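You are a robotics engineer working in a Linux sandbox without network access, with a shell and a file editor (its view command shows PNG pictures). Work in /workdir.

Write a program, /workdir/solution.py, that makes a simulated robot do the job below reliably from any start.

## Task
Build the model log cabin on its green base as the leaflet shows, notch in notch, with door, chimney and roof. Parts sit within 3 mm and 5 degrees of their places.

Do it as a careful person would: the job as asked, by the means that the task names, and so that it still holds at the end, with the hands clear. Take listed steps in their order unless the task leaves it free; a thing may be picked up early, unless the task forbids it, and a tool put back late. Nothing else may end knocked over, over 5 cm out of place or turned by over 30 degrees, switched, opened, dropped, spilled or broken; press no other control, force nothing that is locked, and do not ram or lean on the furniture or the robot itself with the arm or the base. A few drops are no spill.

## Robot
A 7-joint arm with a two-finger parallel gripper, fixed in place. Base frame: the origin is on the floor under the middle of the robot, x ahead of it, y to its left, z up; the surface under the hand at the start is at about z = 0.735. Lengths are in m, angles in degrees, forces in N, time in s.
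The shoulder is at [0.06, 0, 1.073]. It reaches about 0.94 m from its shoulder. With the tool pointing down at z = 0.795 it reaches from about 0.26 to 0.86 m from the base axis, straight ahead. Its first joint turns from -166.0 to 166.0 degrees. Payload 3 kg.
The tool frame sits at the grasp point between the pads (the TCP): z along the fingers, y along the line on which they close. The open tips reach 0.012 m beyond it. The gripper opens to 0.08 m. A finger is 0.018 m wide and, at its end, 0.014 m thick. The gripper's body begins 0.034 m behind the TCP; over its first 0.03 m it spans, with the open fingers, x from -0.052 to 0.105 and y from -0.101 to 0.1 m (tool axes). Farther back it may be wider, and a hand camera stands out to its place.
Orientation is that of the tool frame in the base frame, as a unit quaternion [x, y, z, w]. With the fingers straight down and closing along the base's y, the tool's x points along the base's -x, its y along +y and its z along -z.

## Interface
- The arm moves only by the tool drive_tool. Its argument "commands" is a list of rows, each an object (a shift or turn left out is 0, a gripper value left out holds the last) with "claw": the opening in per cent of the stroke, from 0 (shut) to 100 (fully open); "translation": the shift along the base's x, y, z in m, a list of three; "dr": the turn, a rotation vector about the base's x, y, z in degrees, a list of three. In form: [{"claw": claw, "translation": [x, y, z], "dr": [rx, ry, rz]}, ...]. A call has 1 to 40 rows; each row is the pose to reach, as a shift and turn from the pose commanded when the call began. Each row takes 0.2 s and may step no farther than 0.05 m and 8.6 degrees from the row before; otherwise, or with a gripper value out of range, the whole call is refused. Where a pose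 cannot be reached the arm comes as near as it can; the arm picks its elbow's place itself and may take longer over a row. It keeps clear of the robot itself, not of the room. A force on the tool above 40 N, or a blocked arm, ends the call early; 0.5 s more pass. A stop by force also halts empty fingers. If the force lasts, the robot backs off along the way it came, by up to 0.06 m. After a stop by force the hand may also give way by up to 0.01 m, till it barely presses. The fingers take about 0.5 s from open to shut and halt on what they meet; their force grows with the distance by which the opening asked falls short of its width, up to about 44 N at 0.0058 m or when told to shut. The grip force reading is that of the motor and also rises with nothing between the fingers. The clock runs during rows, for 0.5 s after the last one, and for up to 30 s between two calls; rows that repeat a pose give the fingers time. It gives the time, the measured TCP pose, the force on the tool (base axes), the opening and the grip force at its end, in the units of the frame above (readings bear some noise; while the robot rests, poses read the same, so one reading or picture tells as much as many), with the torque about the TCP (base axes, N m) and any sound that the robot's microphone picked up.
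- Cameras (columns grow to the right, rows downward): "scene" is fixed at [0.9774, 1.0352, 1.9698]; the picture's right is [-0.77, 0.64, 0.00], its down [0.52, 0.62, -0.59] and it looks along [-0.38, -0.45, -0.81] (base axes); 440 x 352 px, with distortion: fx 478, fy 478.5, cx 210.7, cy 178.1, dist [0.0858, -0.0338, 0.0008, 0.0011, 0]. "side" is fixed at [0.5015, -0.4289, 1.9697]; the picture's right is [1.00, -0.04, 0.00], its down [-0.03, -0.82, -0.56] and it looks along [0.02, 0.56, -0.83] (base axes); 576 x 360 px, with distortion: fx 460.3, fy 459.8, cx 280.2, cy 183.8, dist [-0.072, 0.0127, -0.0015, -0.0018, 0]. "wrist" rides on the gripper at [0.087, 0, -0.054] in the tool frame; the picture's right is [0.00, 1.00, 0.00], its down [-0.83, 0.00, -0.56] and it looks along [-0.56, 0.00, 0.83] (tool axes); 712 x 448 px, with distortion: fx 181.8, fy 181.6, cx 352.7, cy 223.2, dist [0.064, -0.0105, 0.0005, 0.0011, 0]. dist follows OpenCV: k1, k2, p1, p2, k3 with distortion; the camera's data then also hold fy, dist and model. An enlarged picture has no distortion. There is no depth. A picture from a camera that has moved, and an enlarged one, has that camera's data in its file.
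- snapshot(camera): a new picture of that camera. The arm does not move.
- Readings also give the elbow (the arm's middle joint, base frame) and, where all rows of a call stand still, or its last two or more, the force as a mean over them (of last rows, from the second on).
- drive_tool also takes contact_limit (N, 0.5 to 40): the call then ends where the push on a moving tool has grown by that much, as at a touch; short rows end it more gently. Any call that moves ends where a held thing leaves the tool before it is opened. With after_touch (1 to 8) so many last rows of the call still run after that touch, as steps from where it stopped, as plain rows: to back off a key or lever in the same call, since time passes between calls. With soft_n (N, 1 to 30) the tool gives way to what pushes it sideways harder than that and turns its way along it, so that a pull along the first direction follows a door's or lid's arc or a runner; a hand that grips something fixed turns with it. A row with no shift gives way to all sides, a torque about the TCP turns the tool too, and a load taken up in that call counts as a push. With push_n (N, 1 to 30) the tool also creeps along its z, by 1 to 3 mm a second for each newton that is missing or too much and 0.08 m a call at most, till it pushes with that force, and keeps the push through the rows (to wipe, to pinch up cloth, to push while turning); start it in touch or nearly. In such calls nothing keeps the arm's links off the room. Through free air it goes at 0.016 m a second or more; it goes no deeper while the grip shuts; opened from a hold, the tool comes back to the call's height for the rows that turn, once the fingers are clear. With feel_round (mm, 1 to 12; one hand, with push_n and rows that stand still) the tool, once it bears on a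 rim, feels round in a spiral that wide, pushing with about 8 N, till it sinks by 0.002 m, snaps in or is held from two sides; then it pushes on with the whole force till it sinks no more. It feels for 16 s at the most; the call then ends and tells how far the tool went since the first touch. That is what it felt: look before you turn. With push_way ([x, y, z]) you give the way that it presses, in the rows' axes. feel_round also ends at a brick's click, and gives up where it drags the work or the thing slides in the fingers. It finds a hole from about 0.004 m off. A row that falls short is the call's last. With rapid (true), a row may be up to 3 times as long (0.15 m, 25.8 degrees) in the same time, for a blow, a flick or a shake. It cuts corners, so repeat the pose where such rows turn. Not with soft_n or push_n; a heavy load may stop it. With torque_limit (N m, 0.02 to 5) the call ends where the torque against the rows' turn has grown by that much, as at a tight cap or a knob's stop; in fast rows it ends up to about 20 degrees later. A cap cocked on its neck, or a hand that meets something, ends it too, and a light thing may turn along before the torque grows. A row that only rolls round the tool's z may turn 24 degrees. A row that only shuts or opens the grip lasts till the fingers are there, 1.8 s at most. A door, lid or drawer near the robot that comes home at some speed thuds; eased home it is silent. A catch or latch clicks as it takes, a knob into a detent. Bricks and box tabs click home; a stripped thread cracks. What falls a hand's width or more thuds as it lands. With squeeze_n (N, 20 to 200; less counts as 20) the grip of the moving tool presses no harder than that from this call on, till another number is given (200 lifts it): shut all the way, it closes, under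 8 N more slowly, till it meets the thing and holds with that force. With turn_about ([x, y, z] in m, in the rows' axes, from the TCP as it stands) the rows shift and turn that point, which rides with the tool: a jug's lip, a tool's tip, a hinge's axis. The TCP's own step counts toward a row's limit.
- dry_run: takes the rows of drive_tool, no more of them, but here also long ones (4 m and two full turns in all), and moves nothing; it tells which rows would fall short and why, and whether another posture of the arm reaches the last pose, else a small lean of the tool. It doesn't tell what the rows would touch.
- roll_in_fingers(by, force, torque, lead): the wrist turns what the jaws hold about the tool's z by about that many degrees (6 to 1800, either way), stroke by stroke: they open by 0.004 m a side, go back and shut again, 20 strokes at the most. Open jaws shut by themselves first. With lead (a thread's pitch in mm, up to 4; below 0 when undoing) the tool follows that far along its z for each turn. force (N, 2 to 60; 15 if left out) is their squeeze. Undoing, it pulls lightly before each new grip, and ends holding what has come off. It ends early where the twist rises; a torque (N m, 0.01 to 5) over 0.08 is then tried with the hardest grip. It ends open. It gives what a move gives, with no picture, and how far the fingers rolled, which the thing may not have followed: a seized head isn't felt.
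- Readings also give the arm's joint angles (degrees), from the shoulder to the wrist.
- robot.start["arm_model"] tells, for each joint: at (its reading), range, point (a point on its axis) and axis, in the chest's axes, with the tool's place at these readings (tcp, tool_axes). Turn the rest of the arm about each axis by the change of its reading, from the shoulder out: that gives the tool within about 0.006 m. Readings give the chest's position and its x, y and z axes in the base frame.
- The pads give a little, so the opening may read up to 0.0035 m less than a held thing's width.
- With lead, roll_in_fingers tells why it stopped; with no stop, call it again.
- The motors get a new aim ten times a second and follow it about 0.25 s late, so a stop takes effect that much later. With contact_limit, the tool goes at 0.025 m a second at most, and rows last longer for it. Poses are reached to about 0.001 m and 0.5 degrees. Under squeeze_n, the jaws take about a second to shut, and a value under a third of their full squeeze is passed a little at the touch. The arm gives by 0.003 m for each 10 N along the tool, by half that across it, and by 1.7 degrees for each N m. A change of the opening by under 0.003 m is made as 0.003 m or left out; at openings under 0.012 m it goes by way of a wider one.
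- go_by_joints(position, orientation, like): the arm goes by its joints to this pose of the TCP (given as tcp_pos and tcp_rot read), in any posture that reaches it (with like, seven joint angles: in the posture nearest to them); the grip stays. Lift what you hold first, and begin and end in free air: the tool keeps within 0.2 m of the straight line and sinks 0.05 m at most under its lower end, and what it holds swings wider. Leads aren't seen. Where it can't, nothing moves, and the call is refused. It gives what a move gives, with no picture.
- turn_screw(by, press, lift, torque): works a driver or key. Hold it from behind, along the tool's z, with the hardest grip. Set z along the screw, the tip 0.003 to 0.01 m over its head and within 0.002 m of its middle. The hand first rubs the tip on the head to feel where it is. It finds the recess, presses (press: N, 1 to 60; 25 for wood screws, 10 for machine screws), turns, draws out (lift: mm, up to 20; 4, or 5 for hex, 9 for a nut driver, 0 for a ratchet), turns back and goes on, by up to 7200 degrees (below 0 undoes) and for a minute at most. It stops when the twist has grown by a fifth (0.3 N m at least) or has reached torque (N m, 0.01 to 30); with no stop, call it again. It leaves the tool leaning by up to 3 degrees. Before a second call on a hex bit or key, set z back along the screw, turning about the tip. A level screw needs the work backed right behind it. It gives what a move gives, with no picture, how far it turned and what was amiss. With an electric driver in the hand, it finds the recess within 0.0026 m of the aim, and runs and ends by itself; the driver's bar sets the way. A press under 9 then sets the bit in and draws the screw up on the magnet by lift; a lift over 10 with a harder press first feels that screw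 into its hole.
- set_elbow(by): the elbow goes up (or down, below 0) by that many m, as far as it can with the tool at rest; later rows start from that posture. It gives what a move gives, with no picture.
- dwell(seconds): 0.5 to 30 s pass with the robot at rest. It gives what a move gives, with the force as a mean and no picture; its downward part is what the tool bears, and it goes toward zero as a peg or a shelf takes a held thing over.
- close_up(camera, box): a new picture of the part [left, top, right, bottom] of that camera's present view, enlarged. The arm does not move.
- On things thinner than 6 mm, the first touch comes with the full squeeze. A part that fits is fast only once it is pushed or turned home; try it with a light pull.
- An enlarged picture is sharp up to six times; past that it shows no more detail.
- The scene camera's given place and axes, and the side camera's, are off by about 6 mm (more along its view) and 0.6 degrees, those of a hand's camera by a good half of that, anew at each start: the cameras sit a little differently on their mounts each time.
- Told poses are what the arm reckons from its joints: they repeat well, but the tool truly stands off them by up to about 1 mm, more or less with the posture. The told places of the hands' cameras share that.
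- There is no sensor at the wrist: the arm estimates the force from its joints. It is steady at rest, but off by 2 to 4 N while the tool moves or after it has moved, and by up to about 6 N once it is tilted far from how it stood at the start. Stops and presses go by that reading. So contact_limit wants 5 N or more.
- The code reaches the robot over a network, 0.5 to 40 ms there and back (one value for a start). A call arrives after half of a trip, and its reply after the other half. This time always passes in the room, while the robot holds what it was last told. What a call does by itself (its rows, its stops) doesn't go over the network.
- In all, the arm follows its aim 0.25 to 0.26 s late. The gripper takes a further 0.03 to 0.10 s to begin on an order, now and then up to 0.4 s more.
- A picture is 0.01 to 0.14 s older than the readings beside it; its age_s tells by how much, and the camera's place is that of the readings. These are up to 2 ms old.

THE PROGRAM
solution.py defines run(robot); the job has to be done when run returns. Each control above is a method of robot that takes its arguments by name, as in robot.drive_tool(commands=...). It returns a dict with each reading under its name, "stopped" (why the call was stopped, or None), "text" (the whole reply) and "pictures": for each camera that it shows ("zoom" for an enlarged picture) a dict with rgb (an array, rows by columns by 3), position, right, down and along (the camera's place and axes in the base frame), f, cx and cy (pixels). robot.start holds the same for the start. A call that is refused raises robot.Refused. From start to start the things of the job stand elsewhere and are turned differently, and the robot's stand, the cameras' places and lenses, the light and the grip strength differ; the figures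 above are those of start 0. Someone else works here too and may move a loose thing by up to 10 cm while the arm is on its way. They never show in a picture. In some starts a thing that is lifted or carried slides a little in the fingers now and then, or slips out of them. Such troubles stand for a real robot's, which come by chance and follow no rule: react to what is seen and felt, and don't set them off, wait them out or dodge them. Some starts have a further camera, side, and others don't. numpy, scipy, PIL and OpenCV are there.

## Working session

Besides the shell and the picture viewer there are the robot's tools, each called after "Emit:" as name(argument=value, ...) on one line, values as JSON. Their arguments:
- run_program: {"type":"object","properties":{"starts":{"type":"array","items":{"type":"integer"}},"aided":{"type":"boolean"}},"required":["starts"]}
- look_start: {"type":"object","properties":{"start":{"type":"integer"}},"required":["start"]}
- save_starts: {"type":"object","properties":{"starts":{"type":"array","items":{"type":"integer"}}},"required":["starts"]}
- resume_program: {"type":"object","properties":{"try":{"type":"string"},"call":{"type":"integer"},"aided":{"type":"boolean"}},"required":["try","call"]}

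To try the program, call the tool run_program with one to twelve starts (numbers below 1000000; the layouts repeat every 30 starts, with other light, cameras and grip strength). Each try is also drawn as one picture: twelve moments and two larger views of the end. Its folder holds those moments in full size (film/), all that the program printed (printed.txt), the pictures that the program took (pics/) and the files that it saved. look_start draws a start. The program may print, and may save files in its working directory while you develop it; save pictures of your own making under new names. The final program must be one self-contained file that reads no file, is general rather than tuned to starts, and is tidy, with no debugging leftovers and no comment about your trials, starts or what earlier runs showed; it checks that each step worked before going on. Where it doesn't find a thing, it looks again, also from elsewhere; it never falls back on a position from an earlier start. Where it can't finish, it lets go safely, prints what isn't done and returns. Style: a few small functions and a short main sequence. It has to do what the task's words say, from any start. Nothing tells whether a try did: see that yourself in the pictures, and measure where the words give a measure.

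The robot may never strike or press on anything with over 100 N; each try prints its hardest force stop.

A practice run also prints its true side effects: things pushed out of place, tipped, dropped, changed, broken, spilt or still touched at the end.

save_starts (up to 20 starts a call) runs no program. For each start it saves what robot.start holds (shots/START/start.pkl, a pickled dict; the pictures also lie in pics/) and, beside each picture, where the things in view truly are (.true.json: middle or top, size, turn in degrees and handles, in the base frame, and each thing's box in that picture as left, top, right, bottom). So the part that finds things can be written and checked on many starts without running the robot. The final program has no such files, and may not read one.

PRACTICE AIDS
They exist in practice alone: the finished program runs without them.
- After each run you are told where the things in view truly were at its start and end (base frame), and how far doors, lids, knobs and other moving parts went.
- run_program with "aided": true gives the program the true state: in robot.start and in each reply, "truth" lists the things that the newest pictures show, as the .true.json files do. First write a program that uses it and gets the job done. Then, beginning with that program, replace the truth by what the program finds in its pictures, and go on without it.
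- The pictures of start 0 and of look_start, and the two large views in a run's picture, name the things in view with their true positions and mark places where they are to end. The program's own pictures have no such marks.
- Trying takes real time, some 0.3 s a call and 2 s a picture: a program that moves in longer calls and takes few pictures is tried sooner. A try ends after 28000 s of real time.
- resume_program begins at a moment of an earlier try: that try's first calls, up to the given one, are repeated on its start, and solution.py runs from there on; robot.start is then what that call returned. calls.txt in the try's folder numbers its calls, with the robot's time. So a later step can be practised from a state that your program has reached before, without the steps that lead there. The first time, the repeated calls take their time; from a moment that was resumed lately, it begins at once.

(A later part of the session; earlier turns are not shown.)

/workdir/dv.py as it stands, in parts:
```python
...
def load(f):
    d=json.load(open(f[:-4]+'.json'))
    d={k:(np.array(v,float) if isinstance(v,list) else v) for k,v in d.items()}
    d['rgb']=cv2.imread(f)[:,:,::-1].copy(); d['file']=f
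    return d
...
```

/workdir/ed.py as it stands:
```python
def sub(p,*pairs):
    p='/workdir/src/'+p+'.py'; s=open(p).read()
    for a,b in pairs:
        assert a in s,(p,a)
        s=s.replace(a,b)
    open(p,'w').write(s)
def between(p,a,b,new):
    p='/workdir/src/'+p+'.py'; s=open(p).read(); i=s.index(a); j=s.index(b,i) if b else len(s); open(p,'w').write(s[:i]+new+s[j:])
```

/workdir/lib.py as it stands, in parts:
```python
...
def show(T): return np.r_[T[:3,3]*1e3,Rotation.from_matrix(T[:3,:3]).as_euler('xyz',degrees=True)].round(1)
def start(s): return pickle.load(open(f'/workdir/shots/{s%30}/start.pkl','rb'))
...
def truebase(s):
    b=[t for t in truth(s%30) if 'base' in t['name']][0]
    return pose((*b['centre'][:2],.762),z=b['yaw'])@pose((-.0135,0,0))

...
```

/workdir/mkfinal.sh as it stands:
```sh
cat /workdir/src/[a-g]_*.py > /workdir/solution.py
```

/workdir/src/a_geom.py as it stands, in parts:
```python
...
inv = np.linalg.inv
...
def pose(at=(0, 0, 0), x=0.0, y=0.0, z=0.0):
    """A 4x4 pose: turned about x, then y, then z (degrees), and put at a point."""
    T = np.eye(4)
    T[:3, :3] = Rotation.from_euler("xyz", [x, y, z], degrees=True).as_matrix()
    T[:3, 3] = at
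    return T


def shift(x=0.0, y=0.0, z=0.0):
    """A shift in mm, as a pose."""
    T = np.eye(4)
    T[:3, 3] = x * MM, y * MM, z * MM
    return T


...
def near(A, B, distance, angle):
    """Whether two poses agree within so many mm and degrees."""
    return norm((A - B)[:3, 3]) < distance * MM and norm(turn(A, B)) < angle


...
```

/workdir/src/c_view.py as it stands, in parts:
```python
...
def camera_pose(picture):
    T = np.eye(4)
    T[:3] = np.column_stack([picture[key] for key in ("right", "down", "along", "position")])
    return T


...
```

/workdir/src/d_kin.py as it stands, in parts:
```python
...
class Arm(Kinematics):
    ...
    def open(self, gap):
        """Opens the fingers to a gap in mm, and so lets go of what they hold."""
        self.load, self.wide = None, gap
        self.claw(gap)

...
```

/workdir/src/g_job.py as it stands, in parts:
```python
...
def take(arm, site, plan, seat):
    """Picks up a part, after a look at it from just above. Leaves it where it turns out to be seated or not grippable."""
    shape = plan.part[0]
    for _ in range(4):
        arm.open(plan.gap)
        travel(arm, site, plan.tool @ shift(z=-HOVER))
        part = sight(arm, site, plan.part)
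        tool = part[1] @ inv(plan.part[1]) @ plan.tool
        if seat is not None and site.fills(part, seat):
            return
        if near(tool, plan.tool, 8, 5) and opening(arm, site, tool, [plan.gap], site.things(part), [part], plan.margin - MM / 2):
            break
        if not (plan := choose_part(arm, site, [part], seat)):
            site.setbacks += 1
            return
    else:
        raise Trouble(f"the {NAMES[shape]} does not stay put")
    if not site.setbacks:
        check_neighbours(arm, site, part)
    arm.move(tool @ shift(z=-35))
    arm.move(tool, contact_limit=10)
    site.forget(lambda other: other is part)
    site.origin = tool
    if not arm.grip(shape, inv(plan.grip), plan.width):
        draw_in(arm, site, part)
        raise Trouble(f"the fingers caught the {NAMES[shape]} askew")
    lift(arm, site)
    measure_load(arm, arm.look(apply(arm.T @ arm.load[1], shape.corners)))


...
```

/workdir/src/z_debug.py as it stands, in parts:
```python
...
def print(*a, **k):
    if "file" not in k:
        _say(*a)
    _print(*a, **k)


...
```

```bash
cd /workdir; grep -v -E " (shows|base) " runs/072_start260/log.txt | cut -c1-130 | head -50
```

```text
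c3 tips  0.4 [ 252.    20.5  169.2  179.9    0.1 -110. ] [-0.   0.   1.4 -0.   0.  -0. ] 
c7 sight gable 0.71 [252.1   5.9  -4.9  95.9   0.3   0. ]  pic1
c9 sight gable 0.75 [252.1   5.8  -4.7  96.    0.3   0. ]  pic2
c11 take gable 0 [ 331.1   -1.8    1.1 -173.6   15.     1.3] [ 79.    6.9   3.9  90.    0.  -15. ] 
c14 load gable 0.62 [252.9   3.7  35.1  96.   -0.1  -1.1] [ 0.6  0.6 -1.   0.1  0.3  0.7] pic3
c20 load gable 0.58 [-229.6  -28.2   90.8  -35.9  -89.7  125.8] [-1.2 -0.3 -0.5 -0.1 -0.  -0.2] pic4
c23 down gable 0 [-228.6  -29.2   66.7  -30.9  -89.6  120.4] [ 0.4  0.2  0.2 -0.4  0.2 -0.2] 
c26 seated gable 0.76 [-227.3  -29.6   65.1   75.3  -89.8   13.9] [-1.3 -1.8  1.  -0.6  0.1 -0.2] pic5
c32 sight gable 0.69 [-225.6  -30.2   66.3  -87.3  -89.9  176. ]  pic6
c34 take gable 0 [-226.6  -60.7   89.3  179.5  -45.1   88.9] [ 22.8  -0.   30.5 180.   45.    0. ] 
c37 load gable 0.67 [-226.   -30.1  105.8 -156.6  -89.7 -114.5] [0.2 0.3 0.8 0.3 0.2 0.1] pic7
c42 load gable 0.66 [ 59.8  -1.6  99.3  -0.7  -0.2 -89.8] [ 1.3  0.  -0.4 -0.7 -0.1  0. ] pic8
c45 down gable 0 [ 60.4  -0.8  75.7  -0.   -0.1 -90.3] [-1.  -0.4 -1.1  0.2  0.1  0.2] 
c48 seated gable 0.62 [ 60.8  -1.   73.6   0.1  -0.5 -90.4] [ 0.1  0.7 -0.8  0.1 -0.5 -0.4] pic9
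c48 Trying again: no gable can be gripped
c63 sight gable 0.73 [252.1  49.4  -4.9  96.    0.4  -3.2]  pic13
c65 take gable 0 [ 245.3   28.2    3.9 -173.7   15.5   -1.2] [ -6.5  10.7  19.7  90.    0.  -15. ] 
c68 load gable 0.67 [251.8   0.2  35.5  95.9   0.2  -3.1] [-0.1  0.1  0.6 -0.2  0.4  0.3] pic14
c73 load gable 0.7 [-229.2  -28.5   90.8 -107.7  -89.8 -162.7] [-1.   0.1 -0.8 -0.2  0.  -0. ] pic15
c76 down gable 0 [-229.1  -28.7   67.8 -162.6  -89.8 -107.4] [ 1.3  0.1 -0.3  0.2  0.1  0.2] 
c79 seated gable 0.72 [-228.7  -27.1   65.5   57.6  -89.8   31.8] [-0.9 -0.4 -1.5 -0.3  0.1 -0.2] pic16
c86 sight gable 0.66 [-227.5  -28.3   65.7 -175.7  -89.9  -95. ]  pic17
c94 sight gable 0.71 [-227.7  -27.4   66.5  162.5  -89.8  -73.3]  pic18
c96 take gable 0 [-228.3  -51.1  120.7 -180.     0.1  -90.9] [ 54.    0.   23.3   0.  -90.    0. ] 
c99 load gable 0.64 [-227.8  -27.7  107.6   89.8  -89.7   -1. ] [-0.1  0.1 -0.7  0.1  0.3  0.3] pic19
c105 load gable 0.6 [252.2 -33.   90.9  63.3 -89.6  56.2] [-0.5 -0.   0.8 -0.2  0.3 -0.2] pic20
c108 down gable 0 [253.4 -32.5  67.2 -18.5 -89.9 138.2] [ 0.  -0.8 -0.9  0.   0.1  0.1] 
c111 seated gable 0.75 [254.2 -31.5  67.  166.  -89.8 -46.4] [ 0.6 -2.1 -0.4 -0.2 -0.2 -0.1] pic21
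c117 sight gable 0.67 [255.1 -32.   65.4 139.4 -89.9 -20.2]  pic22
c119 take gable 0 [ 271.8  -61.9   68.  -179.8   59.9  -60.7] [  2.    0.   34.5 180.  -30.  180. ] 
c122 load gable 0.66 [254.7 -32.  104.8  54.6 -89.9  64.7] [ 0.1  0.1  0.2 -0.   0.1  0.2] pic23
c127 load gable 0.7 [-59.6  -0.   99.6   0.2   0.1  89.9] [-0.4 -0.1  0.2 -0.2  0.  -0.3] pic24
c130 down gable 0 [-59.7   0.8  75.4  -0.4  -0.1  90.4] [ 0.1  0.1 -0.2  0.5 -0.1 -0.2] 
c133 seated gable 0.73 [-60.4   0.9  75.    0.1  -0.   90.5] [-0.1 -0.  -0.7  0.1 -0.   0.6] pic25
```

```bash
cd /workdir && export OMP_NUM_THREADS=1 OPENBLAS_NUM_THREADS=1 && sh mkfinal.sh && cat > t110.py <<'E'
from lib import *
for s,xy in ((256,(.457,-.038)),(257,(.368,.015)),(264,(.342,.045))):
    run=f'070_start{s}'
    calls=[l.split() for l in open(f'runs/{run}/calls.txt') if l.strip()]
    cu=[(int(c[0]),float(c[1])) for c in calls if c[-1]=='close_up']
    fs=sorted(glob.glob(f'/workdir/runs/{run}/pics/*zoom.png'),key=lambda p:(len(p),p))
    st=start(s); T=pose(st['tcp_pos']); T[:3,:3]=Rotation.from_quat(st['tcp_rot']).as_matrix(); eye=inv(T)@camera_pose(st['pictures']['wrist'])
    import json
    tools=[inv(truebase(s))@camera_pose(load(f))@inv(eye) for f in fs]
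    tg=np.array([(t@shift(z=60))[:3,3] for t in tools])
    hit=sorted({j for i in range(len(tg)-3) if np.ptp(tg[i:i+4],axis=0).max()<.045 and tg[i:i+4,2].max()<.012 and cu[i+3][0]-cu[i][0]<16 for j in range(i,i+4)})
    print(s)
    for i in hit: print(' ',i,cu[i],show(tools[i]),(tg[i]*1e3).round())
E
python t110.py
```

```text
256
  91 (364, 587.4) [-365.9  -74.2   60.8 -176.     0.   -90.8] [-362.  -74.    1.]
  92 (366, 588.9) [-359.1  -73.1   60.3  179.    -0.1  -90.7] [-360.  -73.    0.]
  93 (368, 590.2) [-364.7  -72.7   59.4 -176.2   -0.   -90.8] [-361.  -73.   -1.]
  94 (371, 592.7) [-350.7  -71.8   59.1  172.4   -0.3  -91.1] [-359.  -72.   -0.]
  97 (384, 611.5) [-364.1  -72.4   60.  -178.2    0.5  -91.4] [-362.  -72.    0.]
  98 (386, 613.1) [-352.8  -73.2   59.2  173.9    0.   -90.9] [-359.  -73.   -0.]
  99 (388, 614.5) [-362.4  -72.2   59.2 -177.7    0.   -90.5] [-360.  -72.   -1.]
  100 (391, 616.9) [-353.5  -73.    59.3  174.2    0.   -90.6] [-360.  -73.   -0.]
  103 (404, 635.7) [-360.4  -73.3   58.9  178.1    0.4  -90.6] [-362.  -73.   -1.]
  104 (406, 641.0) [-366.2  -72.7   59.3  175.1    0.3   89.1] [-361.  -73.   -1.]
  105 (408, 642.5) [-358.7  -72.5   59.2 -178.2   -0.1   89.2] [-361.  -72.   -1.]
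  106 (413, 648.7) [-361.1  -72.3   39.5 -180.    -0.2   89.2] [-361.  -72.  -20.]
257
  29 (87, 191.7) [ 200.9  -32.7   58.6 -174.6  -13.2    8.4] [214. -25.   0.]
  30 (91, 195.9) [ 216.2  -35.3   61.3 -171.1    0.5    9.3] [214. -26.   2.]
  31 (92, 196.5) [ 216.5  -35.1   61.5 -171.1    0.4    9.3] [215. -26.   2.]
  32 (97, 202.6) [ 214.9  -26.    42.2 -170.1    0.2    9.3] [213. -16. -17.]
  40 (133, 259.4) [-228.2 -121.8   58.8 -178.3   -0.6   -0.4] [-228. -120.   -1.]
  41 (136, 261.9) [-227.7 -114.2   58.2  175.6   -0.3   -0.5] [-227. -119.   -2.]
  42 (139, 264.5) [-227.6 -122.1   58.  -178.2    0.1    0.1] [-228. -120.   -2.]
  43 (140, 264.9) [-227.5 -122.    58.  -178.3    0.1    0.1] [-228. -120.   -2.]
  44 (145, 271.6) [-227.6  -78.6   38.4  177.2   -0.    -0.5] [-228.  -81.  -22.]
  57 (207, 363.9) [ 233.6  -80.6   62.8  171.    -1.3 -180. ] [232. -71.   4.]
  58 (209, 369.5) [ 252.8  -83.4   63.1 -169.     0.2   -0.1] [253. -72.   4.]
  59 (210, 369.9) [ 252.6  -83.5   62.9 -169.1    0.2   -0.1] [252. -72.   4.]
  60 (215, 375.7) [ 253.2  -73.    42.5 -170.1   -0.4   -0.7] [254. -63. -17.]
  98 (377, 627.8) [-367.6  -73.9   59.  -172.9   -0.7  -90.2] [-360.  -75.   -0.]
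  99 (380, 630.3) [-352.2  -74.3   59.   174.1   -0.4  -90.3] [-358.  -75.   -1.]
  100 (382, 631.9) [-364.4  -73.6   59.9 -174.8   -0.7  -90.2] [-359.  -74.    0.]
  101 (384, 633.4) [-350.5  -74.8   59.6  172.9   -0.3  -90.4] [-358.  -75.    0.]
264
  12 (30, 83.9) [-227.   -71.8   58.9 -178.5    0.6    0.1] [-228.  -70.   -1.]
  13 (32, 85.5) [-226.9  -69.8   58.1 -180.     0.2   -0.3] [-227.  -70.   -2.]
  14 (33, 86.0) [-226.9  -69.8   58.1 -179.9    0.2   -0.3] [-227.  -70.   -2.]
  15 (38, 92.0) [-227.4  -71.    37.7 -179.3   -0.    -0.4] [-227.  -70.  -22.]
  56 (206, 336.7) [ 251.8  -87.3   60.8 -166.    -1.4   -0.1] [253. -73.   3.]
  57 (209, 339.1) [ 252.5  -82.4   61.2 -170.3    0.     0.1] [252. -72.   2.]
  58 (210, 339.6) [ 252.5  -82.4   61.3 -170.2   -0.     0.1] [252. -72.   2.]
  59 (215, 345.5) [ 252.3  -72.3   42.1 -170.9    0.1   -0.4] [252. -63. -17.]
  67 (254, 407.1) [-226.7  -24.    58.2 -176.7    0.1   -0.2] [-227.  -21.   -2.]
  68 (256, 408.6) [-228.   -20.3   57.7 -179.5   -0.    -0.2] [-228.  -20.   -2.]
  69 (257, 409.1) [-228.1  -20.3   57.8 -179.4   -0.    -0.2] [-228.  -20.   -2.]
  70 (262, 415.2) [-227.8  -19.5   38.2  179.6   -0.2    0.3] [-228.  -20.  -22.]
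```

```bash
cd /workdir && cat > tmp/e.py <<'E'
from ed import *
sub('g_job',('''    for _ in range(4):
        arm.open(plan.gap)
''','''    for slack in (5, 5, 8, 14):
        arm.open(plan.gap)
'''),("near(tool, plan.tool, 8, 5) and","near(tool, plan.tool, 8, slack) and"))
E
python tmp/e.py && sh mkfinal.sh && python -c "import solution" && diff -r old/src_070 src; rm -rf old/src_073; cp -r src old/src_073
```

```text
diff -r old/src_070/f_plan.py src/f_plan.py
87c87
< Plan = collections.namedtuple("Plan", "cost part tool gap grip width")
---
> Plan = collections.namedtuple("Plan", "cost part tool gap grip width margin")
91c91
< def choose_grips(arm, site, part, choices, short=0, swivel=0):
---
> def choose_grips(arm, site, part, choices, short=0, swivel=0, aside=0):
93c93,94
<     The fingers may stop short by some mm, or come down askew by some degrees and swivel the part as they shut.
---
>     The fingers may stop short by some mm, come down askew by some degrees and swivel the part as they shut,
>     or come down some mm aside, so that one of them slips into a narrow gap.
98c99
<         return free and opening(arm, site, takes[k], widths[k] + abs(swivel) + TAKING, others, [part])
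---
>         return free and opening(arm, site, takes[k], widths[k] + abs(swivel) + leeway, others, [part], margin)
106c107
<                 return Plan(costs[j, k], part, takes[k], taking(k), poses[k], widths[k])
---
>                 return Plan(costs[j, k], part, takes[k], taking(k), poses[k], widths[k], margin)
111a113
>     leeway, margin = (TAKING[-1:], 0) if aside else (TAKING, 1.5 * MM)
114c116
<     takes = T @ poses
---
>     takes = T @ poses @ shift(y=aside)
186c188,189
<     for knack in [(short, 0) for short in SHORTS[shape]] + [(0, swivel) for swivel in (15, -15, 30, -30)]:
---
>     knacks = [(short, 0) for short in SHORTS[shape]] + [(0, swivel) for swivel in (15, -15, 30, -30)]
>     for knack in knacks + [(0, 0, aside) for aside in (2.9, -2.9) if site.stuck]:
diff -r old/src_070/g_job.py src/g_job.py
260c260
<     for _ in range(4):
---
>     for slack in (5, 5, 8, 14):
267c267
<         if near(tool, plan.tool, 8, 5) and opening(arm, site, tool, [plan.gap], site.things(part), [part], MM):
---
>         if near(tool, plan.tool, 8, slack) and opening(arm, site, tool, [plan.gap], site.things(part), [part], plan.margin - MM / 2):
```

Emit:
run_program(starts=[267,268,269,270,271,272,273,274,275,276,277,278])

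```text
start 267: the program ran to its end; ended at 690 s after 424 calls; force stops 0; side effects: none; picture: runs/073_start267/film.png
truly, at the start (base frame, m): model cabin base middle [0.505, 0.383, 0.759], turned -45.0 degrees; long toy log middle [0.214, 0.433, 0.756], turned -45.0 degrees; long toy log middle [0.25, 0.469, 0.756], turned -45.0 degrees; short toy log middle [0.554, 0.094, 0.756], turned -45.0 degrees; short toy log middle [0.589, 0.129, 0.756], turned -45.0 degrees; long toy log middle [0.285, 0.504, 0.756], turned -45.0 degrees; long toy log middle [0.32, 0.54, 0.756], turned -45.0 degrees; short toy log middle [0.624, 0.165, 0.756], turned -45.0 degrees; short toy log middle [0.66, 0.2, 0.756], turned -45.0 degrees; long toy log middle [0.356, 0.575, 0.756], turned -45.0 degrees; long toy log middle [0.406, 0.647, 0.747], turned -45.0 degrees; toy gable middle [0.695, 0.235, 0.775], turned -45.0 degrees; toy roof panel middle [0.077, 0.666, 0.747], turned -139.0 degrees; toy gable middle [0.73, 0.271, 0.775], turned -45.0 degrees; toy roof panel middle [0.759, 0.03, 0.756], turned -156.0 degrees; toy ridge pole middle [0.376, 0.267, 0.752], turned -57.0 degrees
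truly, at the end (base frame, m): model cabin base middle [0.505, 0.383, 0.759], turned -45.0 degrees; long toy log middle [0.528, 0.424, 0.799], turned -45.0 degrees; long toy log middle [0.464, 0.36, 0.774], turned -45.0 degrees; short toy log middle [0.538, 0.35, 0.811], turned -135.0 degrees; short toy log middle [0.453, 0.435, 0.786], turned -135.0 degrees; long toy log middle [0.527, 0.424, 0.774], turned -45.0 degrees; long toy log middle [0.464, 0.361, 0.799], turned -45.0 degrees; short toy log middle [0.454, 0.435, 0.811], turned -134.0 degrees; short toy log middle [0.539, 0.35, 0.786], turned -134.0 degrees; long toy log middle [0.527, 0.424, 0.823], turned -45.0 degrees; long toy log middle [0.464, 0.36, 0.823], turned -45.0 degrees; toy gable middle [0.538, 0.35, 0.855], turned -135.0 degrees; toy roof panel middle [0.463, 0.358, 0.872], turned 135.0 degrees; toy gable middle [0.453, 0.434, 0.855], turned -135.0 degrees; toy roof panel middle [0.529, 0.425, 0.872], turned -45.0 degrees; toy ridge pole middle [0.495, 0.392, 0.883], turned -45.0 degrees

start 268: the program ran to its end; ended at 766 s after 490 calls; force stops 0; side effects: none; picture: runs/073_start268/film.png
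truly, at the start (base frame, m): model cabin base middle [0.435, 0.383, 0.759], turned -45.0 degrees; long toy log middle [0.144, 0.433, 0.756], turned -45.0 degrees; long toy log middle [0.179, 0.469, 0.756], turned -45.0 degrees; short toy log middle [0.483, 0.094, 0.756], turned -45.0 degrees; short toy log middle [0.518, 0.129, 0.756], turned -45.0 degrees; long toy log middle [0.214, 0.504, 0.756], turned -45.0 degrees; long toy log middle [0.25, 0.54, 0.756], turned -45.0 degrees; short toy log middle [0.554, 0.165, 0.756], turned -45.0 degrees; short toy log middle [0.589, 0.2, 0.756], turned -45.0 degrees; long toy log middle [0.285, 0.575, 0.756], turned -45.0 degrees; long toy log middle [0.296, 0.624, 0.756], turned -45.0 degrees; toy gable middle [0.624, 0.235, 0.775], turned -45.0 degrees; toy roof panel middle [0.028, 0.608, 0.752], turned -10.0 degrees; toy gable middle [0.66, 0.271, 0.775], turned -45.0 degrees; toy roof panel middle [0.698, 0.044, 0.753], turned 180.0 degrees; toy ridge pole middle [0.275, 0.201, 0.743], turned 134.0 degrees
truly, at the end (base frame, m): model cabin base middle [0.435, 0.383, 0.759], turned -45.0 degrees; long toy log middle [0.393, 0.361, 0.774], turned -45.0 degrees; long toy log middle [0.393, 0.362, 0.799], turned -45.0 degrees; short toy log middle [0.383, 0.436, 0.811], turned -135.0 degrees; short toy log middle [0.383, 0.436, 0.786], turned -135.0 degrees; long toy log middle [0.457, 0.424, 0.774], turned -45.0 degrees; long toy log middle [0.457, 0.425, 0.799], turned -45.0 degrees; short toy log middle [0.468, 0.35, 0.811], turned -135.0 degrees; short toy log middle [0.467, 0.351, 0.786], turned -135.0 degrees; long toy log middle [0.457, 0.425, 0.823], turned -45.0 degrees; long toy log middle [0.393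, 0.362, 0.823], turned -45.0 degrees; toy gable middle [0.468, 0.35, 0.855], turned -135.0 degrees; toy roof panel middle [0.392, 0.359, 0.872], turned -45.0 degrees; toy gable middle [0.383, 0.435, 0.855], turned -135.0 degrees; toy roof panel middle [0.458, 0.427, 0.872], turned -45.0 degrees; toy ridge pole middle [0.425, 0.392, 0.883], turned 135.0 degrees
Trying again: the long log slipped out of the fingers
Trying again: the roof panel slipped out of the fingers

start 269: the program ran to its end; ended at 695 s after 448 calls; force stops 0; side effects: none; picture: runs/073_start269/film.png
truly, at the start (base frame, m): model cabin base middle [0.528, -0.137, 0.759], turned -90.0 degrees; long toy log middle [0.294, 0.015, 0.747], turned 84.0 degrees; long toy log middle [0.408, 0.105, 0.756], turned -90.0 degrees; short toy log middle [0.358, -0.375, 0.756], turned -90.0 degrees; short toy log middle [0.408, -0.375, 0.756], turned -90.0 degrees; long toy log middle [0.458, 0.105, 0.756], turned -90.0 degrees; long toy log middle [0.508, 0.105, 0.756], turned -90.0 degrees; short toy log middle [0.458, -0.375, 0.756], turned -90.0 degrees; short toy log middle [0.508, -0.375, 0.756], turned -90.0 degrees; long toy log middle [0.558, 0.105, 0.756], turned -90.0 degrees; long toy log middle [0.663, 0.202, 0.747], turned -89.0 degrees; toy gable middle [0.558, -0.375, 0.775], turned -90.0 degrees; toy roof panel middle [0.462, 0.343, 0.748], turned 12.0 degrees; toy gable middle [0.601, -0.41, 0.775], turned 86.0 degrees; toy roof panel middle [0.375, -0.569, 0.753], turned 135.0 degrees; toy ridge pole middle [0.368, -0.135, 0.752], turned -90.0 degrees
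truly, at the end (base frame, m): model cabin base middle [0.528, -0.137, 0.759], turned -90.0 degrees; long toy log middle [0.483, -0.123, 0.823], turned 90.0 degrees; long toy log middle [0.483, -0.123, 0.774], turned -89.0 degrees; short toy log middle [0.528, -0.062, 0.811], turned 0.0 degrees; short toy log middle [0.528, -0.183, 0.811], turned 0.0 degrees; long toy log middle [0.573, -0.123, 0.774], turned -90.0 degrees; long toy log middle [0.574, -0.123, 0.799], turned -90.0 degrees; short toy log middle [0.529, -0.063, 0.786], turned -180.0 degrees; short toy log middle [0.528, -0.183, 0.786], turned -180.0 degrees; long toy log middle [0.483, -0.123, 0.799], turned -90.0 degrees; long toy log middle [0.573, -0.123, 0.823], turned -90.0 degrees; toy gable middle [0.528, -0.183, 0.855], turned -180.0 degrees; toy roof panel middle [0.576, -0.123, 0.872], turned 90.0 degrees; toy gable middle [0.528, -0.063, 0.855], turned 0.0 degrees; toy roof panel middle [0.481, -0.123, 0.872], turned -90.0 degrees; toy ridge pole middle [0.528, -0.123, 0.883], turned -90.0 degrees

start 270: the program ran to its end; ended at 813 s after 518 calls; force stops 0; side effects: none; picture: runs/073_start270/film.png
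truly, at the start (base frame, m): model cabin base middle [0.541, 0.418, 0.759], turned -45.0 degrees; long toy log middle [0.25, 0.469, 0.756], turned -45.0 degrees; long toy log middle [0.285, 0.504, 0.756], turned -45.0 degrees; short toy log middle [0.589, 0.129, 0.756], turned -45.0 degrees; short toy log middle [0.624, 0.165, 0.756], turned -45.0 degrees; long toy log middle [0.32, 0.54, 0.756], turned -45.0 degrees; long toy log middle [0.356, 0.575, 0.756], turned -45.0 degrees; short toy log middle [0.66, 0.2, 0.756], turned -45.0 degrees; short toy log middle [0.695, 0.235, 0.756], turned -45.0 degrees; long toy log middle [0.391, 0.61, 0.756], turned -45.0 degrees; long toy log middle [0.349, 0.802, 0.752], turned -80.0 degrees; toy gable middle [0.73, 0.271, 0.775], turned -45.0 degrees; toy roof panel middle [0.177, 0.722, 0.752], turned 125.0 degrees; toy gable middle [0.766, 0.306, 0.775], turned -45.0 degrees; toy roof panel middle [0.725, 0.049, 0.756], turned -128.0 degrees; toy ridge pole middle [0.426, 0.306, 0.752], turned -45.0 degrees
truly, at the end (base frame, m): model cabin base middle [0.541, 0.418, 0.759], turned -45.0 degrees; long toy log middle [0.563, 0.461, 0.799], turned -45.0 degrees; long toy log middle [0.5, 0.397, 0.774], turned -45.0 degrees; short toy log middle [0.489, 0.471, 0.811], turned -135.0 degrees; short toy log middle [0.488, 0.471, 0.786], turned -134.0 degrees; long toy log middle [0.563, 0.46, 0.774], turned -45.0 degrees; long toy log middle [0.563, 0.461, 0.823], turned -45.0 degrees; short toy log middle [0.574, 0.386, 0.811], turned -135.0 degrees; short toy log middle [0.573, 0.386, 0.786], turned -135.0 degrees; long toy log middle [0.5, 0.396, 0.823], turned -45.0 degrees; long toy log middle [0.499, 0.396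, 0.799], turned 135.0 degrees; toy gable middle [0.574, 0.386, 0.855], turned -135.0 degrees; toy roof panel middle [0.498, 0.395, 0.872], turned 135.0 degrees; toy gable middle [0.489, 0.471, 0.855], turned -135.0 degrees; toy roof panel middle [0.565, 0.461, 0.872], turned -45.0 degrees; toy ridge pole middle [0.531, 0.429, 0.883], turned -45.0 degrees
Trying again: the long log does not show in the fingers
Trying again: the long log does not show in the fingers
Trying again: the ridge pole slipped out of the fingers

start 271: the program ran to its end; ended at 928 s after 572 calls; force stops 0; side effects: none; picture: runs/073_start271/film.png
truly, at the start (base frame, m): model cabin base middle [0.541, 0.348, 0.759], turned -45.0 degrees; long toy log middle [0.323, 0.246, 0.747], turned 138.0 degrees; long toy log middle [0.285, 0.434, 0.756], turned -45.0 degrees; short toy log middle [0.589, 0.059, 0.756], turned -45.0 degrees; short toy log middle [0.624, 0.094, 0.756], turned -45.0 degrees; long toy log middle [0.32, 0.469, 0.756], turned -45.0 degrees; long toy log middle [0.356, 0.504, 0.756], turned -45.0 degrees; short toy log middle [0.66, 0.13, 0.756], turned -45.0 degrees; short toy log middle [0.695, 0.165, 0.756], turned -45.0 degrees; long toy log middle [0.391, 0.54, 0.756], turned -45.0 degrees; long toy log middle [0.426, 0.575, 0.756], turned -45.0 degrees; toy gable middle [0.73, 0.2, 0.775], turned -45.0 degrees; toy roof panel middle [0.087, 0.647, 0.747], turned -147.0 degrees; toy gable middle [0.766, 0.236, 0.775], turned -45.0 degrees; toy roof panel middle [0.795, -0.04, 0.752], turned -172.0 degrees; toy ridge pole middle [0.426, 0.236, 0.752], turned -45.0 degrees
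truly, at the end (base frame, m): model cabin base middle [0.541, 0.348, 0.759], turned -45.0 degrees; long toy log middle [0.499, 0.326, 0.823], turned -45.0 degrees; long toy log middle [0.499, 0.325, 0.774], turned -45.0 degrees; short toy log middle [0.488, 0.4, 0.811], turned -135.0 degrees; short toy log middle [0.574, 0.314, 0.786], turned -135.0 degrees; long toy log middle [0.562, 0.389, 0.774], turned -45.0 degrees; long toy log middle [0.563, 0.389, 0.799], turned -45.0 degrees; short toy log middle [0.573, 0.315, 0.811], turned -135.0 degrees; short toy log middle [0.488, 0.399, 0.786], turned -135.0 degrees; long toy log middle [0.499, 0.326, 0.799], turned -45.0 degrees; long toy log middle [0.562, 0.389, 0.823], turned -45.0 degrees; toy gable middle [0.573, 0.315, 0.855], turned -135.0 degrees; toy roof panel middle [0.498, 0.324, 0.872], turned 135.0 degrees; toy gable middle [0.489, 0.4, 0.855], turned -135.0 degrees; toy roof panel middle [0.564, 0.391, 0.872], turned -45.0 degrees; toy ridge pole middle [0.531, 0.358, 0.883], turned 135.0 degrees
Trying again: the ridge pole slipped out of the fingers
Trying again: the ridge pole is not where it was
Trying again: the door slipped out of the fingers
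Trying again: the roof panel slipped out of the fingers

start 272: the program ran to its end; ended at 954 s after 546 calls; force stops 0; side effects: none; picture: runs/073_start272/film.png
truly, at the start (base frame, m): model cabin base middle [0.429, 0.462, 0.759], turned -46.0 degrees; long toy log middle [0.139, 0.519, 0.756], turned -46.0 degrees; long toy log middle [0.175, 0.554, 0.756], turned -46.0 degrees; short toy log middle [0.472, 0.173, 0.756], turned -46.0 degrees; short toy log middle [0.508, 0.207, 0.756], turned -46.0 degrees; long toy log middle [0.211, 0.588, 0.756], turned -46.0 degrees; long toy log middle [0.247, 0.623, 0.756], turned -46.0 degrees; short toy log middle [0.566, 0.211, 0.756], turned 135.0 degrees; short toy log middle [0.58, 0.277, 0.756], turned -46.0 degrees; long toy log middle [0.269, 0.682, 0.756], turned -42.0 degrees; long toy log middle [0.239, 0.798, 0.756], turned 138.0 degrees; toy gable middle [0.616, 0.311, 0.775], turned -46.0 degrees; toy roof panel middle [-0.005, 0.678, 0.752], turned 15.0 degrees; toy gable middle [0.652, 0.346, 0.775], turned -46.0 degrees; toy roof panel middle [0.601, 0.046, 0.752], turned -58.0 degrees; toy ridge pole middle [0.322, 0.334, 0.752], turned 133.0 degrees
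truly, at the end (base frame, m): model cabin base middle [0.429, 0.463, 0.759], turned -46.0 degrees; long toy log middle [0.452, 0.504, 0.799], turned -46.0 degrees; long toy log middle [0.387, 0.441, 0.774], turned -46.0 degrees; short toy log middle [0.378, 0.516, 0.811], turned -136.0 degrees; short toy log middle [0.378, 0.516, 0.786], turned -136.0 degrees; long toy log middle [0.452, 0.504, 0.774], turned -46.0 degrees; long toy log middle [0.387, 0.441, 0.799], turned -46.0 degrees; short toy log middle [0.461, 0.429, 0.811], turned 44.0 degrees; short toy log middle [0.461, 0.429, 0.786], turned -136.0 degrees; long toy log middle [0.452, 0.505, 0.823], turned -46.0 degrees; long toy log middle [0.387, 0.442, 0.823], turned 134.0 degrees; toy gable middle [0.377, 0.517, 0.855], turned -136.0 degrees; toy roof panel middle [0.454, 0.506, 0.872], turned -46.0 degrees; toy gable middle [0.46, 0.43, 0.855], turned 44.0 degrees; toy roof panel middle [0.385, 0.441, 0.872], turned -46.0 degrees; toy ridge pole middle [0.419, 0.474, 0.883], turned 134.0 degrees
Trying again: the short log is not where it was
Trying again: a gable has moved

start 273: the program ran to its end; ended at 882 s after 500 calls; force stops 0; side effects: none; picture: runs/073_start273/film.png
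truly, at the start (base frame, m): model cabin base middle [0.528, 0.063, 0.759], turned -90.0 degrees; long toy log middle [0.358, 0.305, 0.756], turned -90.0 degrees; long toy log middle [0.408, 0.305, 0.756], turned -90.0 degrees; short toy log middle [0.358, -0.175, 0.756], turned -90.0 degrees; short toy log middle [0.408, -0.175, 0.756], turned -90.0 degrees; long toy log middle [0.458, 0.305, 0.756], turned -90.0 degrees; long toy log middle [0.508, 0.305, 0.756], turned -90.0 degrees; short toy log middle [0.458, -0.175, 0.756], turned -90.0 degrees; short toy log middle [0.508, -0.175, 0.756], turned -90.0 degrees; long toy log middle [0.558, 0.305, 0.756], turned -90.0 degrees; long toy log middle [0.608, 0.305, 0.756], turned -90.0 degrees; toy gable middle [0.558, -0.175, 0.775], turned -90.0 degrees; toy roof panel middle [0.374, 0.512, 0.752], turned 83.0 degrees; toy gable middle [0.608, -0.175, 0.775], turned -90.0 degrees; toy roof panel middle [0.426, -0.379, 0.753], turned 25.0 degrees; toy ridge pole middle [0.345, 0.097, 0.752], turned -139.0 degrees
truly, at the end (base frame, m): model cabin base middle [0.528, 0.064, 0.759], turned -90.0 degrees; long toy log middle [0.574, 0.077, 0.799], turned -90.0 degrees; long toy log middle [0.482, 0.077, 0.774], turned -90.0 degrees; short toy log middle [0.529, 0.138, 0.811], turned 180.0 degrees; short toy log middle [0.528, 0.138, 0.786], turned 180.0 degrees; long toy log middle [0.572, 0.077, 0.774], turned -90.0 degrees; long toy log middle [0.483, 0.077, 0.799], turned -90.0 degrees; short toy log middle [0.528, 0.018, 0.811], turned 0.0 degrees; short toy log middle [0.528, 0.017, 0.786], turned 180.0 degrees; long toy log middle [0.574, 0.078, 0.823], turned -91.0 degrees; long toy log middle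 [0.484, 0.078, 0.823], turned -90.0 degrees; toy gable middle [0.528, 0.017, 0.855], turned 180.0 degrees; toy roof panel middle [0.481, 0.077, 0.872], turned 90.0 degrees; toy gable middle [0.529, 0.138, 0.855], turned 180.0 degrees; toy roof panel middle [0.576, 0.077, 0.872], turned 90.0 degrees; toy ridge pole middle [0.528, 0.077, 0.883], turned -90.0 degrees
Trying again: the short log slipped out of the fingers
Trying again: the long log is not where it was
Trying again: the long log slipped out of the fingers

start 274: the program ran to its end; ended at 739 s after 477 calls; force stops 0; side effects: none; picture: runs/073_start274/film.png
truly, at the start (base frame, m): model cabin base middle [0.541, 0.418, 0.759], turned -45.0 degrees; long toy log middle [0.25, 0.469, 0.756], turned -45.0 degrees; long toy log middle [0.285, 0.504, 0.756], turned -45.0 degrees; short toy log middle [0.589, 0.13, 0.756], turned -45.0 degrees; short toy log middle [0.624, 0.165, 0.756], turned -45.0 degrees; long toy log middle [0.32, 0.54, 0.756], turned -45.0 degrees; long toy log middle [0.356, 0.575, 0.756], turned -45.0 degrees; short toy log middle [0.66, 0.2, 0.756], turned -45.0 degrees; short toy log middle [0.695, 0.236, 0.756], turned -45.0 degrees; long toy log middle [0.391, 0.61, 0.756], turned -45.0 degrees; long toy log middle [0.41, 0.749, 0.751], turned 165.0 degrees; toy gable middle [0.73, 0.271, 0.775], turned -45.0 degrees; toy roof panel middle [0.118, 0.674, 0.752], turned 110.0 degrees; toy gable middle [0.766, 0.306, 0.775], turned -45.0 degrees; toy roof panel middle [0.806, 0.077, 0.752], turned -50.0 degrees; toy ridge pole middle [0.366, 0.26, 0.743], turned -40.0 degrees
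truly, at the end (base frame, m): model cabin base middle [0.54, 0.418, 0.759], turned -45.0 degrees; long toy log middle [0.499, 0.396, 0.799], turned -45.0 degrees; long toy log middle [0.563, 0.46, 0.799], turned -45.0 degrees; short toy log middle [0.489, 0.471, 0.811], turned -135.0 degrees; short toy log middle [0.488, 0.471, 0.786], turned -135.0 degrees; long toy log middle [0.499, 0.397, 0.774], turned -45.0 degrees; long toy log middle [0.563, 0.46, 0.823], turned -45.0 degrees; short toy log middle [0.574, 0.385, 0.811], turned -135.0 degrees; short toy log middle [0.574, 0.386, 0.786], turned -135.0 degrees; long toy log middle [0.5, 0.397, 0.823], turned -45.0 degrees; long toy log middle [0.563, 0.46, 0.774], turned -45.0 degrees; toy gable middle [0.574, 0.386, 0.855], turned -135.0 degrees; toy roof panel middle [0.498, 0.395, 0.872], turned 135.0 degrees; toy gable middle [0.489, 0.471, 0.855], turned -135.0 degrees; toy roof panel middle [0.565, 0.462, 0.872], turned -45.0 degrees; toy ridge pole middle [0.531, 0.428, 0.883], turned -45.0 degrees
Trying again: the short log slipped out of the fingers

start 275: the program ran to its end; ended at 684 s after 447 calls; force stops 0; side effects: none; picture: runs/073_start275/film.png
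truly, at the start (base frame, m): model cabin base middle [0.399, 0.489, 0.759], turned -45.0 degrees; long toy log middle [0.108, 0.54, 0.756], turned -45.0 degrees; long toy log middle [0.144, 0.575, 0.756], turned -45.0 degrees; short toy log middle [0.448, 0.2, 0.756], turned -45.0 degrees; short toy log middle [0.483, 0.235, 0.756], turned -45.0 degrees; long toy log middle [0.179, 0.61, 0.756], turned -45.0 degrees; long toy log middle [0.214, 0.646, 0.756], turned -45.0 degrees; short toy log middle [0.518, 0.271, 0.756], turned -45.0 degrees; short toy log middle [0.554, 0.306, 0.756], turned -45.0 degrees; long toy log middle [0.25, 0.681, 0.756], turned -45.0 degrees; long toy log middle [0.294, 0.828, 0.751], turned -173.0 degrees; toy gable middle [0.589, 0.342, 0.775], turned -45.0 degrees; toy roof panel middle [0.017, 0.751, 0.753], turned -125.0 degrees; toy gable middle [0.624, 0.377, 0.775], turned -45.0 degrees; toy roof panel middle [0.667, 0.142, 0.752], turned 98.0 degrees; toy ridge pole middle [0.211, 0.364, 0.743], turned -37.0 degrees
truly, at the end (base frame, m): model cabin base middle [0.399, 0.489, 0.759], turned -45.0 degrees; long toy log middle [0.358, 0.467, 0.799], turned -45.0 degrees; long toy log middle [0.422, 0.531, 0.799], turned -45.0 degrees; short toy log middle [0.347, 0.542, 0.811], turned -135.0 degrees; short toy log middle [0.432, 0.457, 0.811], turned -135.0 degrees; long toy log middle [0.358, 0.467, 0.774], turned -45.0 degrees; long toy log middle [0.422, 0.531, 0.823], turned -45.0 degrees; short toy log middle [0.348, 0.542, 0.786], turned -135.0 degrees; short toy log middle [0.433, 0.457, 0.786], turned -136.0 degrees; long toy log middle [0.358, 0.468, 0.823], turned -45.0 degrees; long toy log middle [0.422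, 0.531, 0.774], turned 135.0 degrees; toy gable middle [0.432, 0.456, 0.855], turned -135.0 degrees; toy roof panel middle [0.356, 0.466, 0.872], turned 135.0 degrees; toy gable middle [0.347, 0.542, 0.855], turned -135.0 degrees; toy roof panel middle [0.424, 0.532, 0.872], turned 135.0 degrees; toy ridge pole middle [0.39, 0.499, 0.883], turned -45.0 degrees
Trying again: a ridge pole has moved

start 276: the program ran to its end; ended at 699 s after 458 calls; force stops 0; side effects: none; picture: runs/073_start276/film.png
truly, at the start (base frame, m): model cabin base middle [0.47, 0.418, 0.759], turned -45.0 degrees; long toy log middle [0.169, 0.4, 0.747], turned 134.0 degrees; long toy log middle [0.214, 0.504, 0.756], turned -45.0 degrees; short toy log middle [0.518, 0.13, 0.756], turned -45.0 degrees; short toy log middle [0.554, 0.165, 0.756], turned -45.0 degrees; long toy log middle [0.25, 0.54, 0.756], turned -45.0 degrees; long toy log middle [0.285, 0.575, 0.756], turned -45.0 degrees; short toy log middle [0.589, 0.2, 0.756], turned -45.0 degrees; short toy log middle [0.624, 0.236, 0.756], turned -45.0 degrees; long toy log middle [0.32, 0.61, 0.756], turned -45.0 degrees; long toy log middle [0.363, 0.728, 0.752], turned 83.0 degrees; toy gable middle [0.66, 0.271, 0.775], turned -45.0 degrees; toy roof panel middle [0.094, 0.72, 0.752], turned -175.0 degrees; toy gable middle [0.695, 0.306, 0.775], turned -45.0 degrees; toy roof panel middle [0.711, 0.04, 0.752], turned -91.0 degrees; toy ridge pole middle [0.291, 0.351, 0.752], turned -39.0 degrees
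truly, at the end (base frame, m): model cabin base middle [0.47, 0.418, 0.759], turned -45.0 degrees; long toy log middle [0.493, 0.46, 0.823], turned 135.0 degrees; long toy log middle [0.492, 0.46, 0.799], turned -45.0 degrees; short toy log middle [0.418, 0.471, 0.811], turned -135.0 degrees; short toy log middle [0.418, 0.471, 0.786], turned -135.0 degrees; long toy log middle [0.429, 0.396, 0.774], turned -45.0 degrees; long toy log middle [0.429, 0.396, 0.799], turned -45.0 degrees; short toy log middle [0.503, 0.385, 0.811], turned -135.0 degrees; short toy log middle [0.502, 0.386, 0.786], turned -135.0 degrees; long toy log middle [0.428, 0.397, 0.823], turned -45.0 degrees; long toy log middle [0.492, 0.46, 0.774], turned 135.0 degrees; toy gable middle [0.502, 0.385, 0.855], turned -135.0 degrees; toy roof panel middle [0.494, 0.461, 0.872], turned 135.0 degrees; toy gable middle [0.418, 0.471, 0.855], turned -135.0 degrees; toy roof panel middle [0.427, 0.394, 0.872], turned -45.0 degrees; toy ridge pole middle [0.46, 0.428, 0.883], turned -45.0 degrees
Trying again: the ridge pole does not stay put

start 277: the program ran to its end; ended at 1243 s after 678 calls; force stops 0; side effects: none; picture: runs/073_start277/film.png
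truly, at the start (base frame, m): model cabin base middle [0.367, 0.447, 0.759], turned -45.0 degrees; long toy log middle [-0.038, 0.775, 0.747], turned 53.0 degrees; long toy log middle [0.111, 0.533, 0.756], turned -45.0 degrees; short toy log middle [0.416, 0.159, 0.756], turned -45.0 degrees; short toy log middle [0.451, 0.194, 0.756], turned -45.0 degrees; long toy log middle [0.146, 0.568, 0.756], turned -45.0 degrees; long toy log middle [0.182, 0.604, 0.756], turned -45.0 degrees; short toy log middle [0.486, 0.229, 0.756], turned -45.0 degrees; short toy log middle [0.522, 0.265, 0.756], turned -45.0 degrees; long toy log middle [0.217, 0.639, 0.756], turned -45.0 degrees; long toy log middle [0.261, 0.772, 0.752], turned 3.0 degrees; toy gable middle [0.557, 0.3, 0.775], turned -45.0 degrees; toy roof panel middle [0.022, 0.659, 0.756], turned 45.0 degrees; toy gable middle [0.592, 0.336, 0.775], turned -45.0 degrees; toy roof panel middle [0.544, 0.066, 0.756], turned -117.0 degrees; toy ridge pole middle [0.253, 0.335, 0.752], turned -45.0 degrees
truly, at the end (base frame, m): model cabin base middle [0.352, 0.459, 0.759], turned -44.0 degrees; long toy log middle [0.311, 0.437, 0.774], turned -44.0 degrees; long toy log middle [0.309, 0.439, 0.799], turned -44.0 degrees; short toy log middle [0.298, 0.513, 0.811], turned -135.0 degrees; short toy log middle [0.298, 0.512, 0.787], turned -134.0 degrees; long toy log middle [0.372, 0.504, 0.799], turned -44.0 degrees; long toy log middle [0.372, 0.504, 0.823], turned -45.0 degrees; short toy log middle [0.383, 0.43, 0.811], turned -134.0 degrees; short toy log middle [0.384, 0.428, 0.787], turned -134.0 degrees; long toy log middle [0.309, 0.439, 0.823], turned -44.0 degrees; long toy log middle [0.373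, 0.501, 0.774], turned -44.0 degrees; toy gable middle [0.587, 0.335, 0.754], turned -45.0 degrees; toy roof panel middle [0.021, 0.661, 0.756], turned 45.0 degrees; toy gable middle [0.145, 0.599, 0.827], turned 119.0 degrees; toy roof panel middle [0.542, 0.068, 0.756], turned -117.0 degrees; toy ridge pole middle [0.568, 0.221, 0.752], turned -45.0 degrees
Trying again: the ridge pole is not where it was
Trying again: the arm fell short
Trying again: the cabin does not show where it stood
Trying again: the chimney is not where it was
Trying again: the chimney does not go down
Trying again: the chimney does not go down
Trying again: the chimney does not go down
Trying again: the chimney does not go down
Trying again: the chimney does not go down
Trying again: the chimney does not go down
Trying again: the chimney does not go down
Trying again: the chimney does not go down
Trying again: the chimney does not go down
Trying again: the chimney does not go down
Not done: the chimney could not be seated, so the steps from there on are left

start 278: the program ran to its end; ended at 913 s after 585 calls; force stops 0; side effects: none; picture: runs/073_start278/film.png
truly, at the start (base frame, m): model cabin base middle [0.404, 0.41, 0.759], turned -45.0 degrees; long toy log middle [0.113, 0.46, 0.756], turned -45.0 degrees; long toy log middle [0.148, 0.496, 0.756], turned -45.0 degrees; short toy log middle [0.452, 0.121, 0.756], turned -45.0 degrees; short toy log middle [0.488, 0.156, 0.756], turned -45.0 degrees; long toy log middle [0.184, 0.531, 0.756], turned -45.0 degrees; long toy log middle [0.143, 0.669, 0.756], turned 148.0 degrees; short toy log middle [0.523, 0.192, 0.756], turned -45.0 degrees; short toy log middle [0.558, 0.227, 0.756],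 turned -45.0 degrees; long toy log middle [0.28, 0.785, 0.747], turned 119.0 degrees; long toy log middle [0.29, 0.637, 0.756], turned -45.0 degrees; toy gable middle [0.594, 0.263, 0.775], turned -45.0 degrees; toy roof panel middle [0.01, 0.619, 0.756], turned -136.0 degrees; toy gable middle [0.629, 0.298, 0.775], turned -45.0 degrees; toy roof panel middle [0.62, 0.055, 0.756], turned 11.0 degrees; toy ridge pole middle [0.234, 0.307, 0.752], turned 111.0 degrees
truly, at the end (base frame, m): model cabin base middle [0.404, 0.41, 0.759], turned -45.0 degrees; long toy log middle [0.362, 0.388, 0.823], turned 135.0 degrees; long toy log middle [0.362, 0.388, 0.774], turned -45.0 degrees; short toy log middle [0.352, 0.463, 0.811], turned -135.0 degrees; short toy log middle [0.352, 0.463, 0.786], turned -135.0 degrees; long toy log middle [0.426, 0.451, 0.774], turned -45.0 degrees; long toy log middle [0.426, 0.451, 0.799], turned 135.0 degrees; short toy log middle [0.437, 0.377, 0.811], turned -135.0 degrees; short toy log middle [0.437, 0.377, 0.786], turned -135.0 degrees; long toy log middle [0.426, 0.451, 0.823], turned 134.0 degrees; long toy log middle [0.363, 0.388, 0.799], turned -45.0 degrees; toy gable middle [0.437, 0.376, 0.855], turned -135.0 degrees; toy roof panel middle [0.361, 0.386, 0.872], turned 135.0 degrees; toy gable middle [0.352, 0.462, 0.855], turned -135.0 degrees; toy roof panel middle [0.428, 0.453, 0.872], turned 135.0 degrees; toy ridge pole middle [0.394, 0.419, 0.883], turned 135.0 degrees
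Trying again: the long log slipped out of the fingers
Trying again: the short log slipped out of the fingers
Trying again: stopped in row 2: the force on the tool changed by as much as was asked; the commanded pose now lies on the row's line, as far along as the tool got
Trying again: the short log slipped out of the fingers
Trying again: the long log slipped out of the fingers
Trying again: the long log does not stay put
```

```bash
cd /workdir; ls runs | tail -14; cmp solution.py runs/073_start277/solution.py && echo same; cat runs/073_start277/printed.txt; ls runs/073_start277; ls runs/073_start277/film
```

```text
071_start260
072_start260
073_start267
073_start268
073_start269
073_start270
073_start271
073_start272
073_start273
073_start274
073_start275
073_start276
073_start277
073_start278
same
Trying again: the ridge pole is not where it was
Trying again: the arm fell short
Trying again: the cabin does not show where it stood
Trying again: the chimney is not where it was
Trying again: the chimney does not go down
Trying again: the chimney does not go down
Trying again: the chimney does not go down
Trying again: the chimney does not go down
Trying again: the chimney does not go down
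Trying again: the chimney does not go down
Trying again: the chimney does not go down
Trying again: the chimney does not go down
Trying again: the chimney does not go down
Trying again: the chimney does not go down
Not done: the chimney could not be seated, so the steps from there on are left
calls.txt
film
film.png
pics
printed.txt
solution.py
00_0s.png
01_72s.png
02_114s.png
03_146s.png
04_208s.png
05_296s.png
06_412s.png
07_585s.png
08_807s.png
09_947s.png
10_1109s.png
11_1243s.png
```

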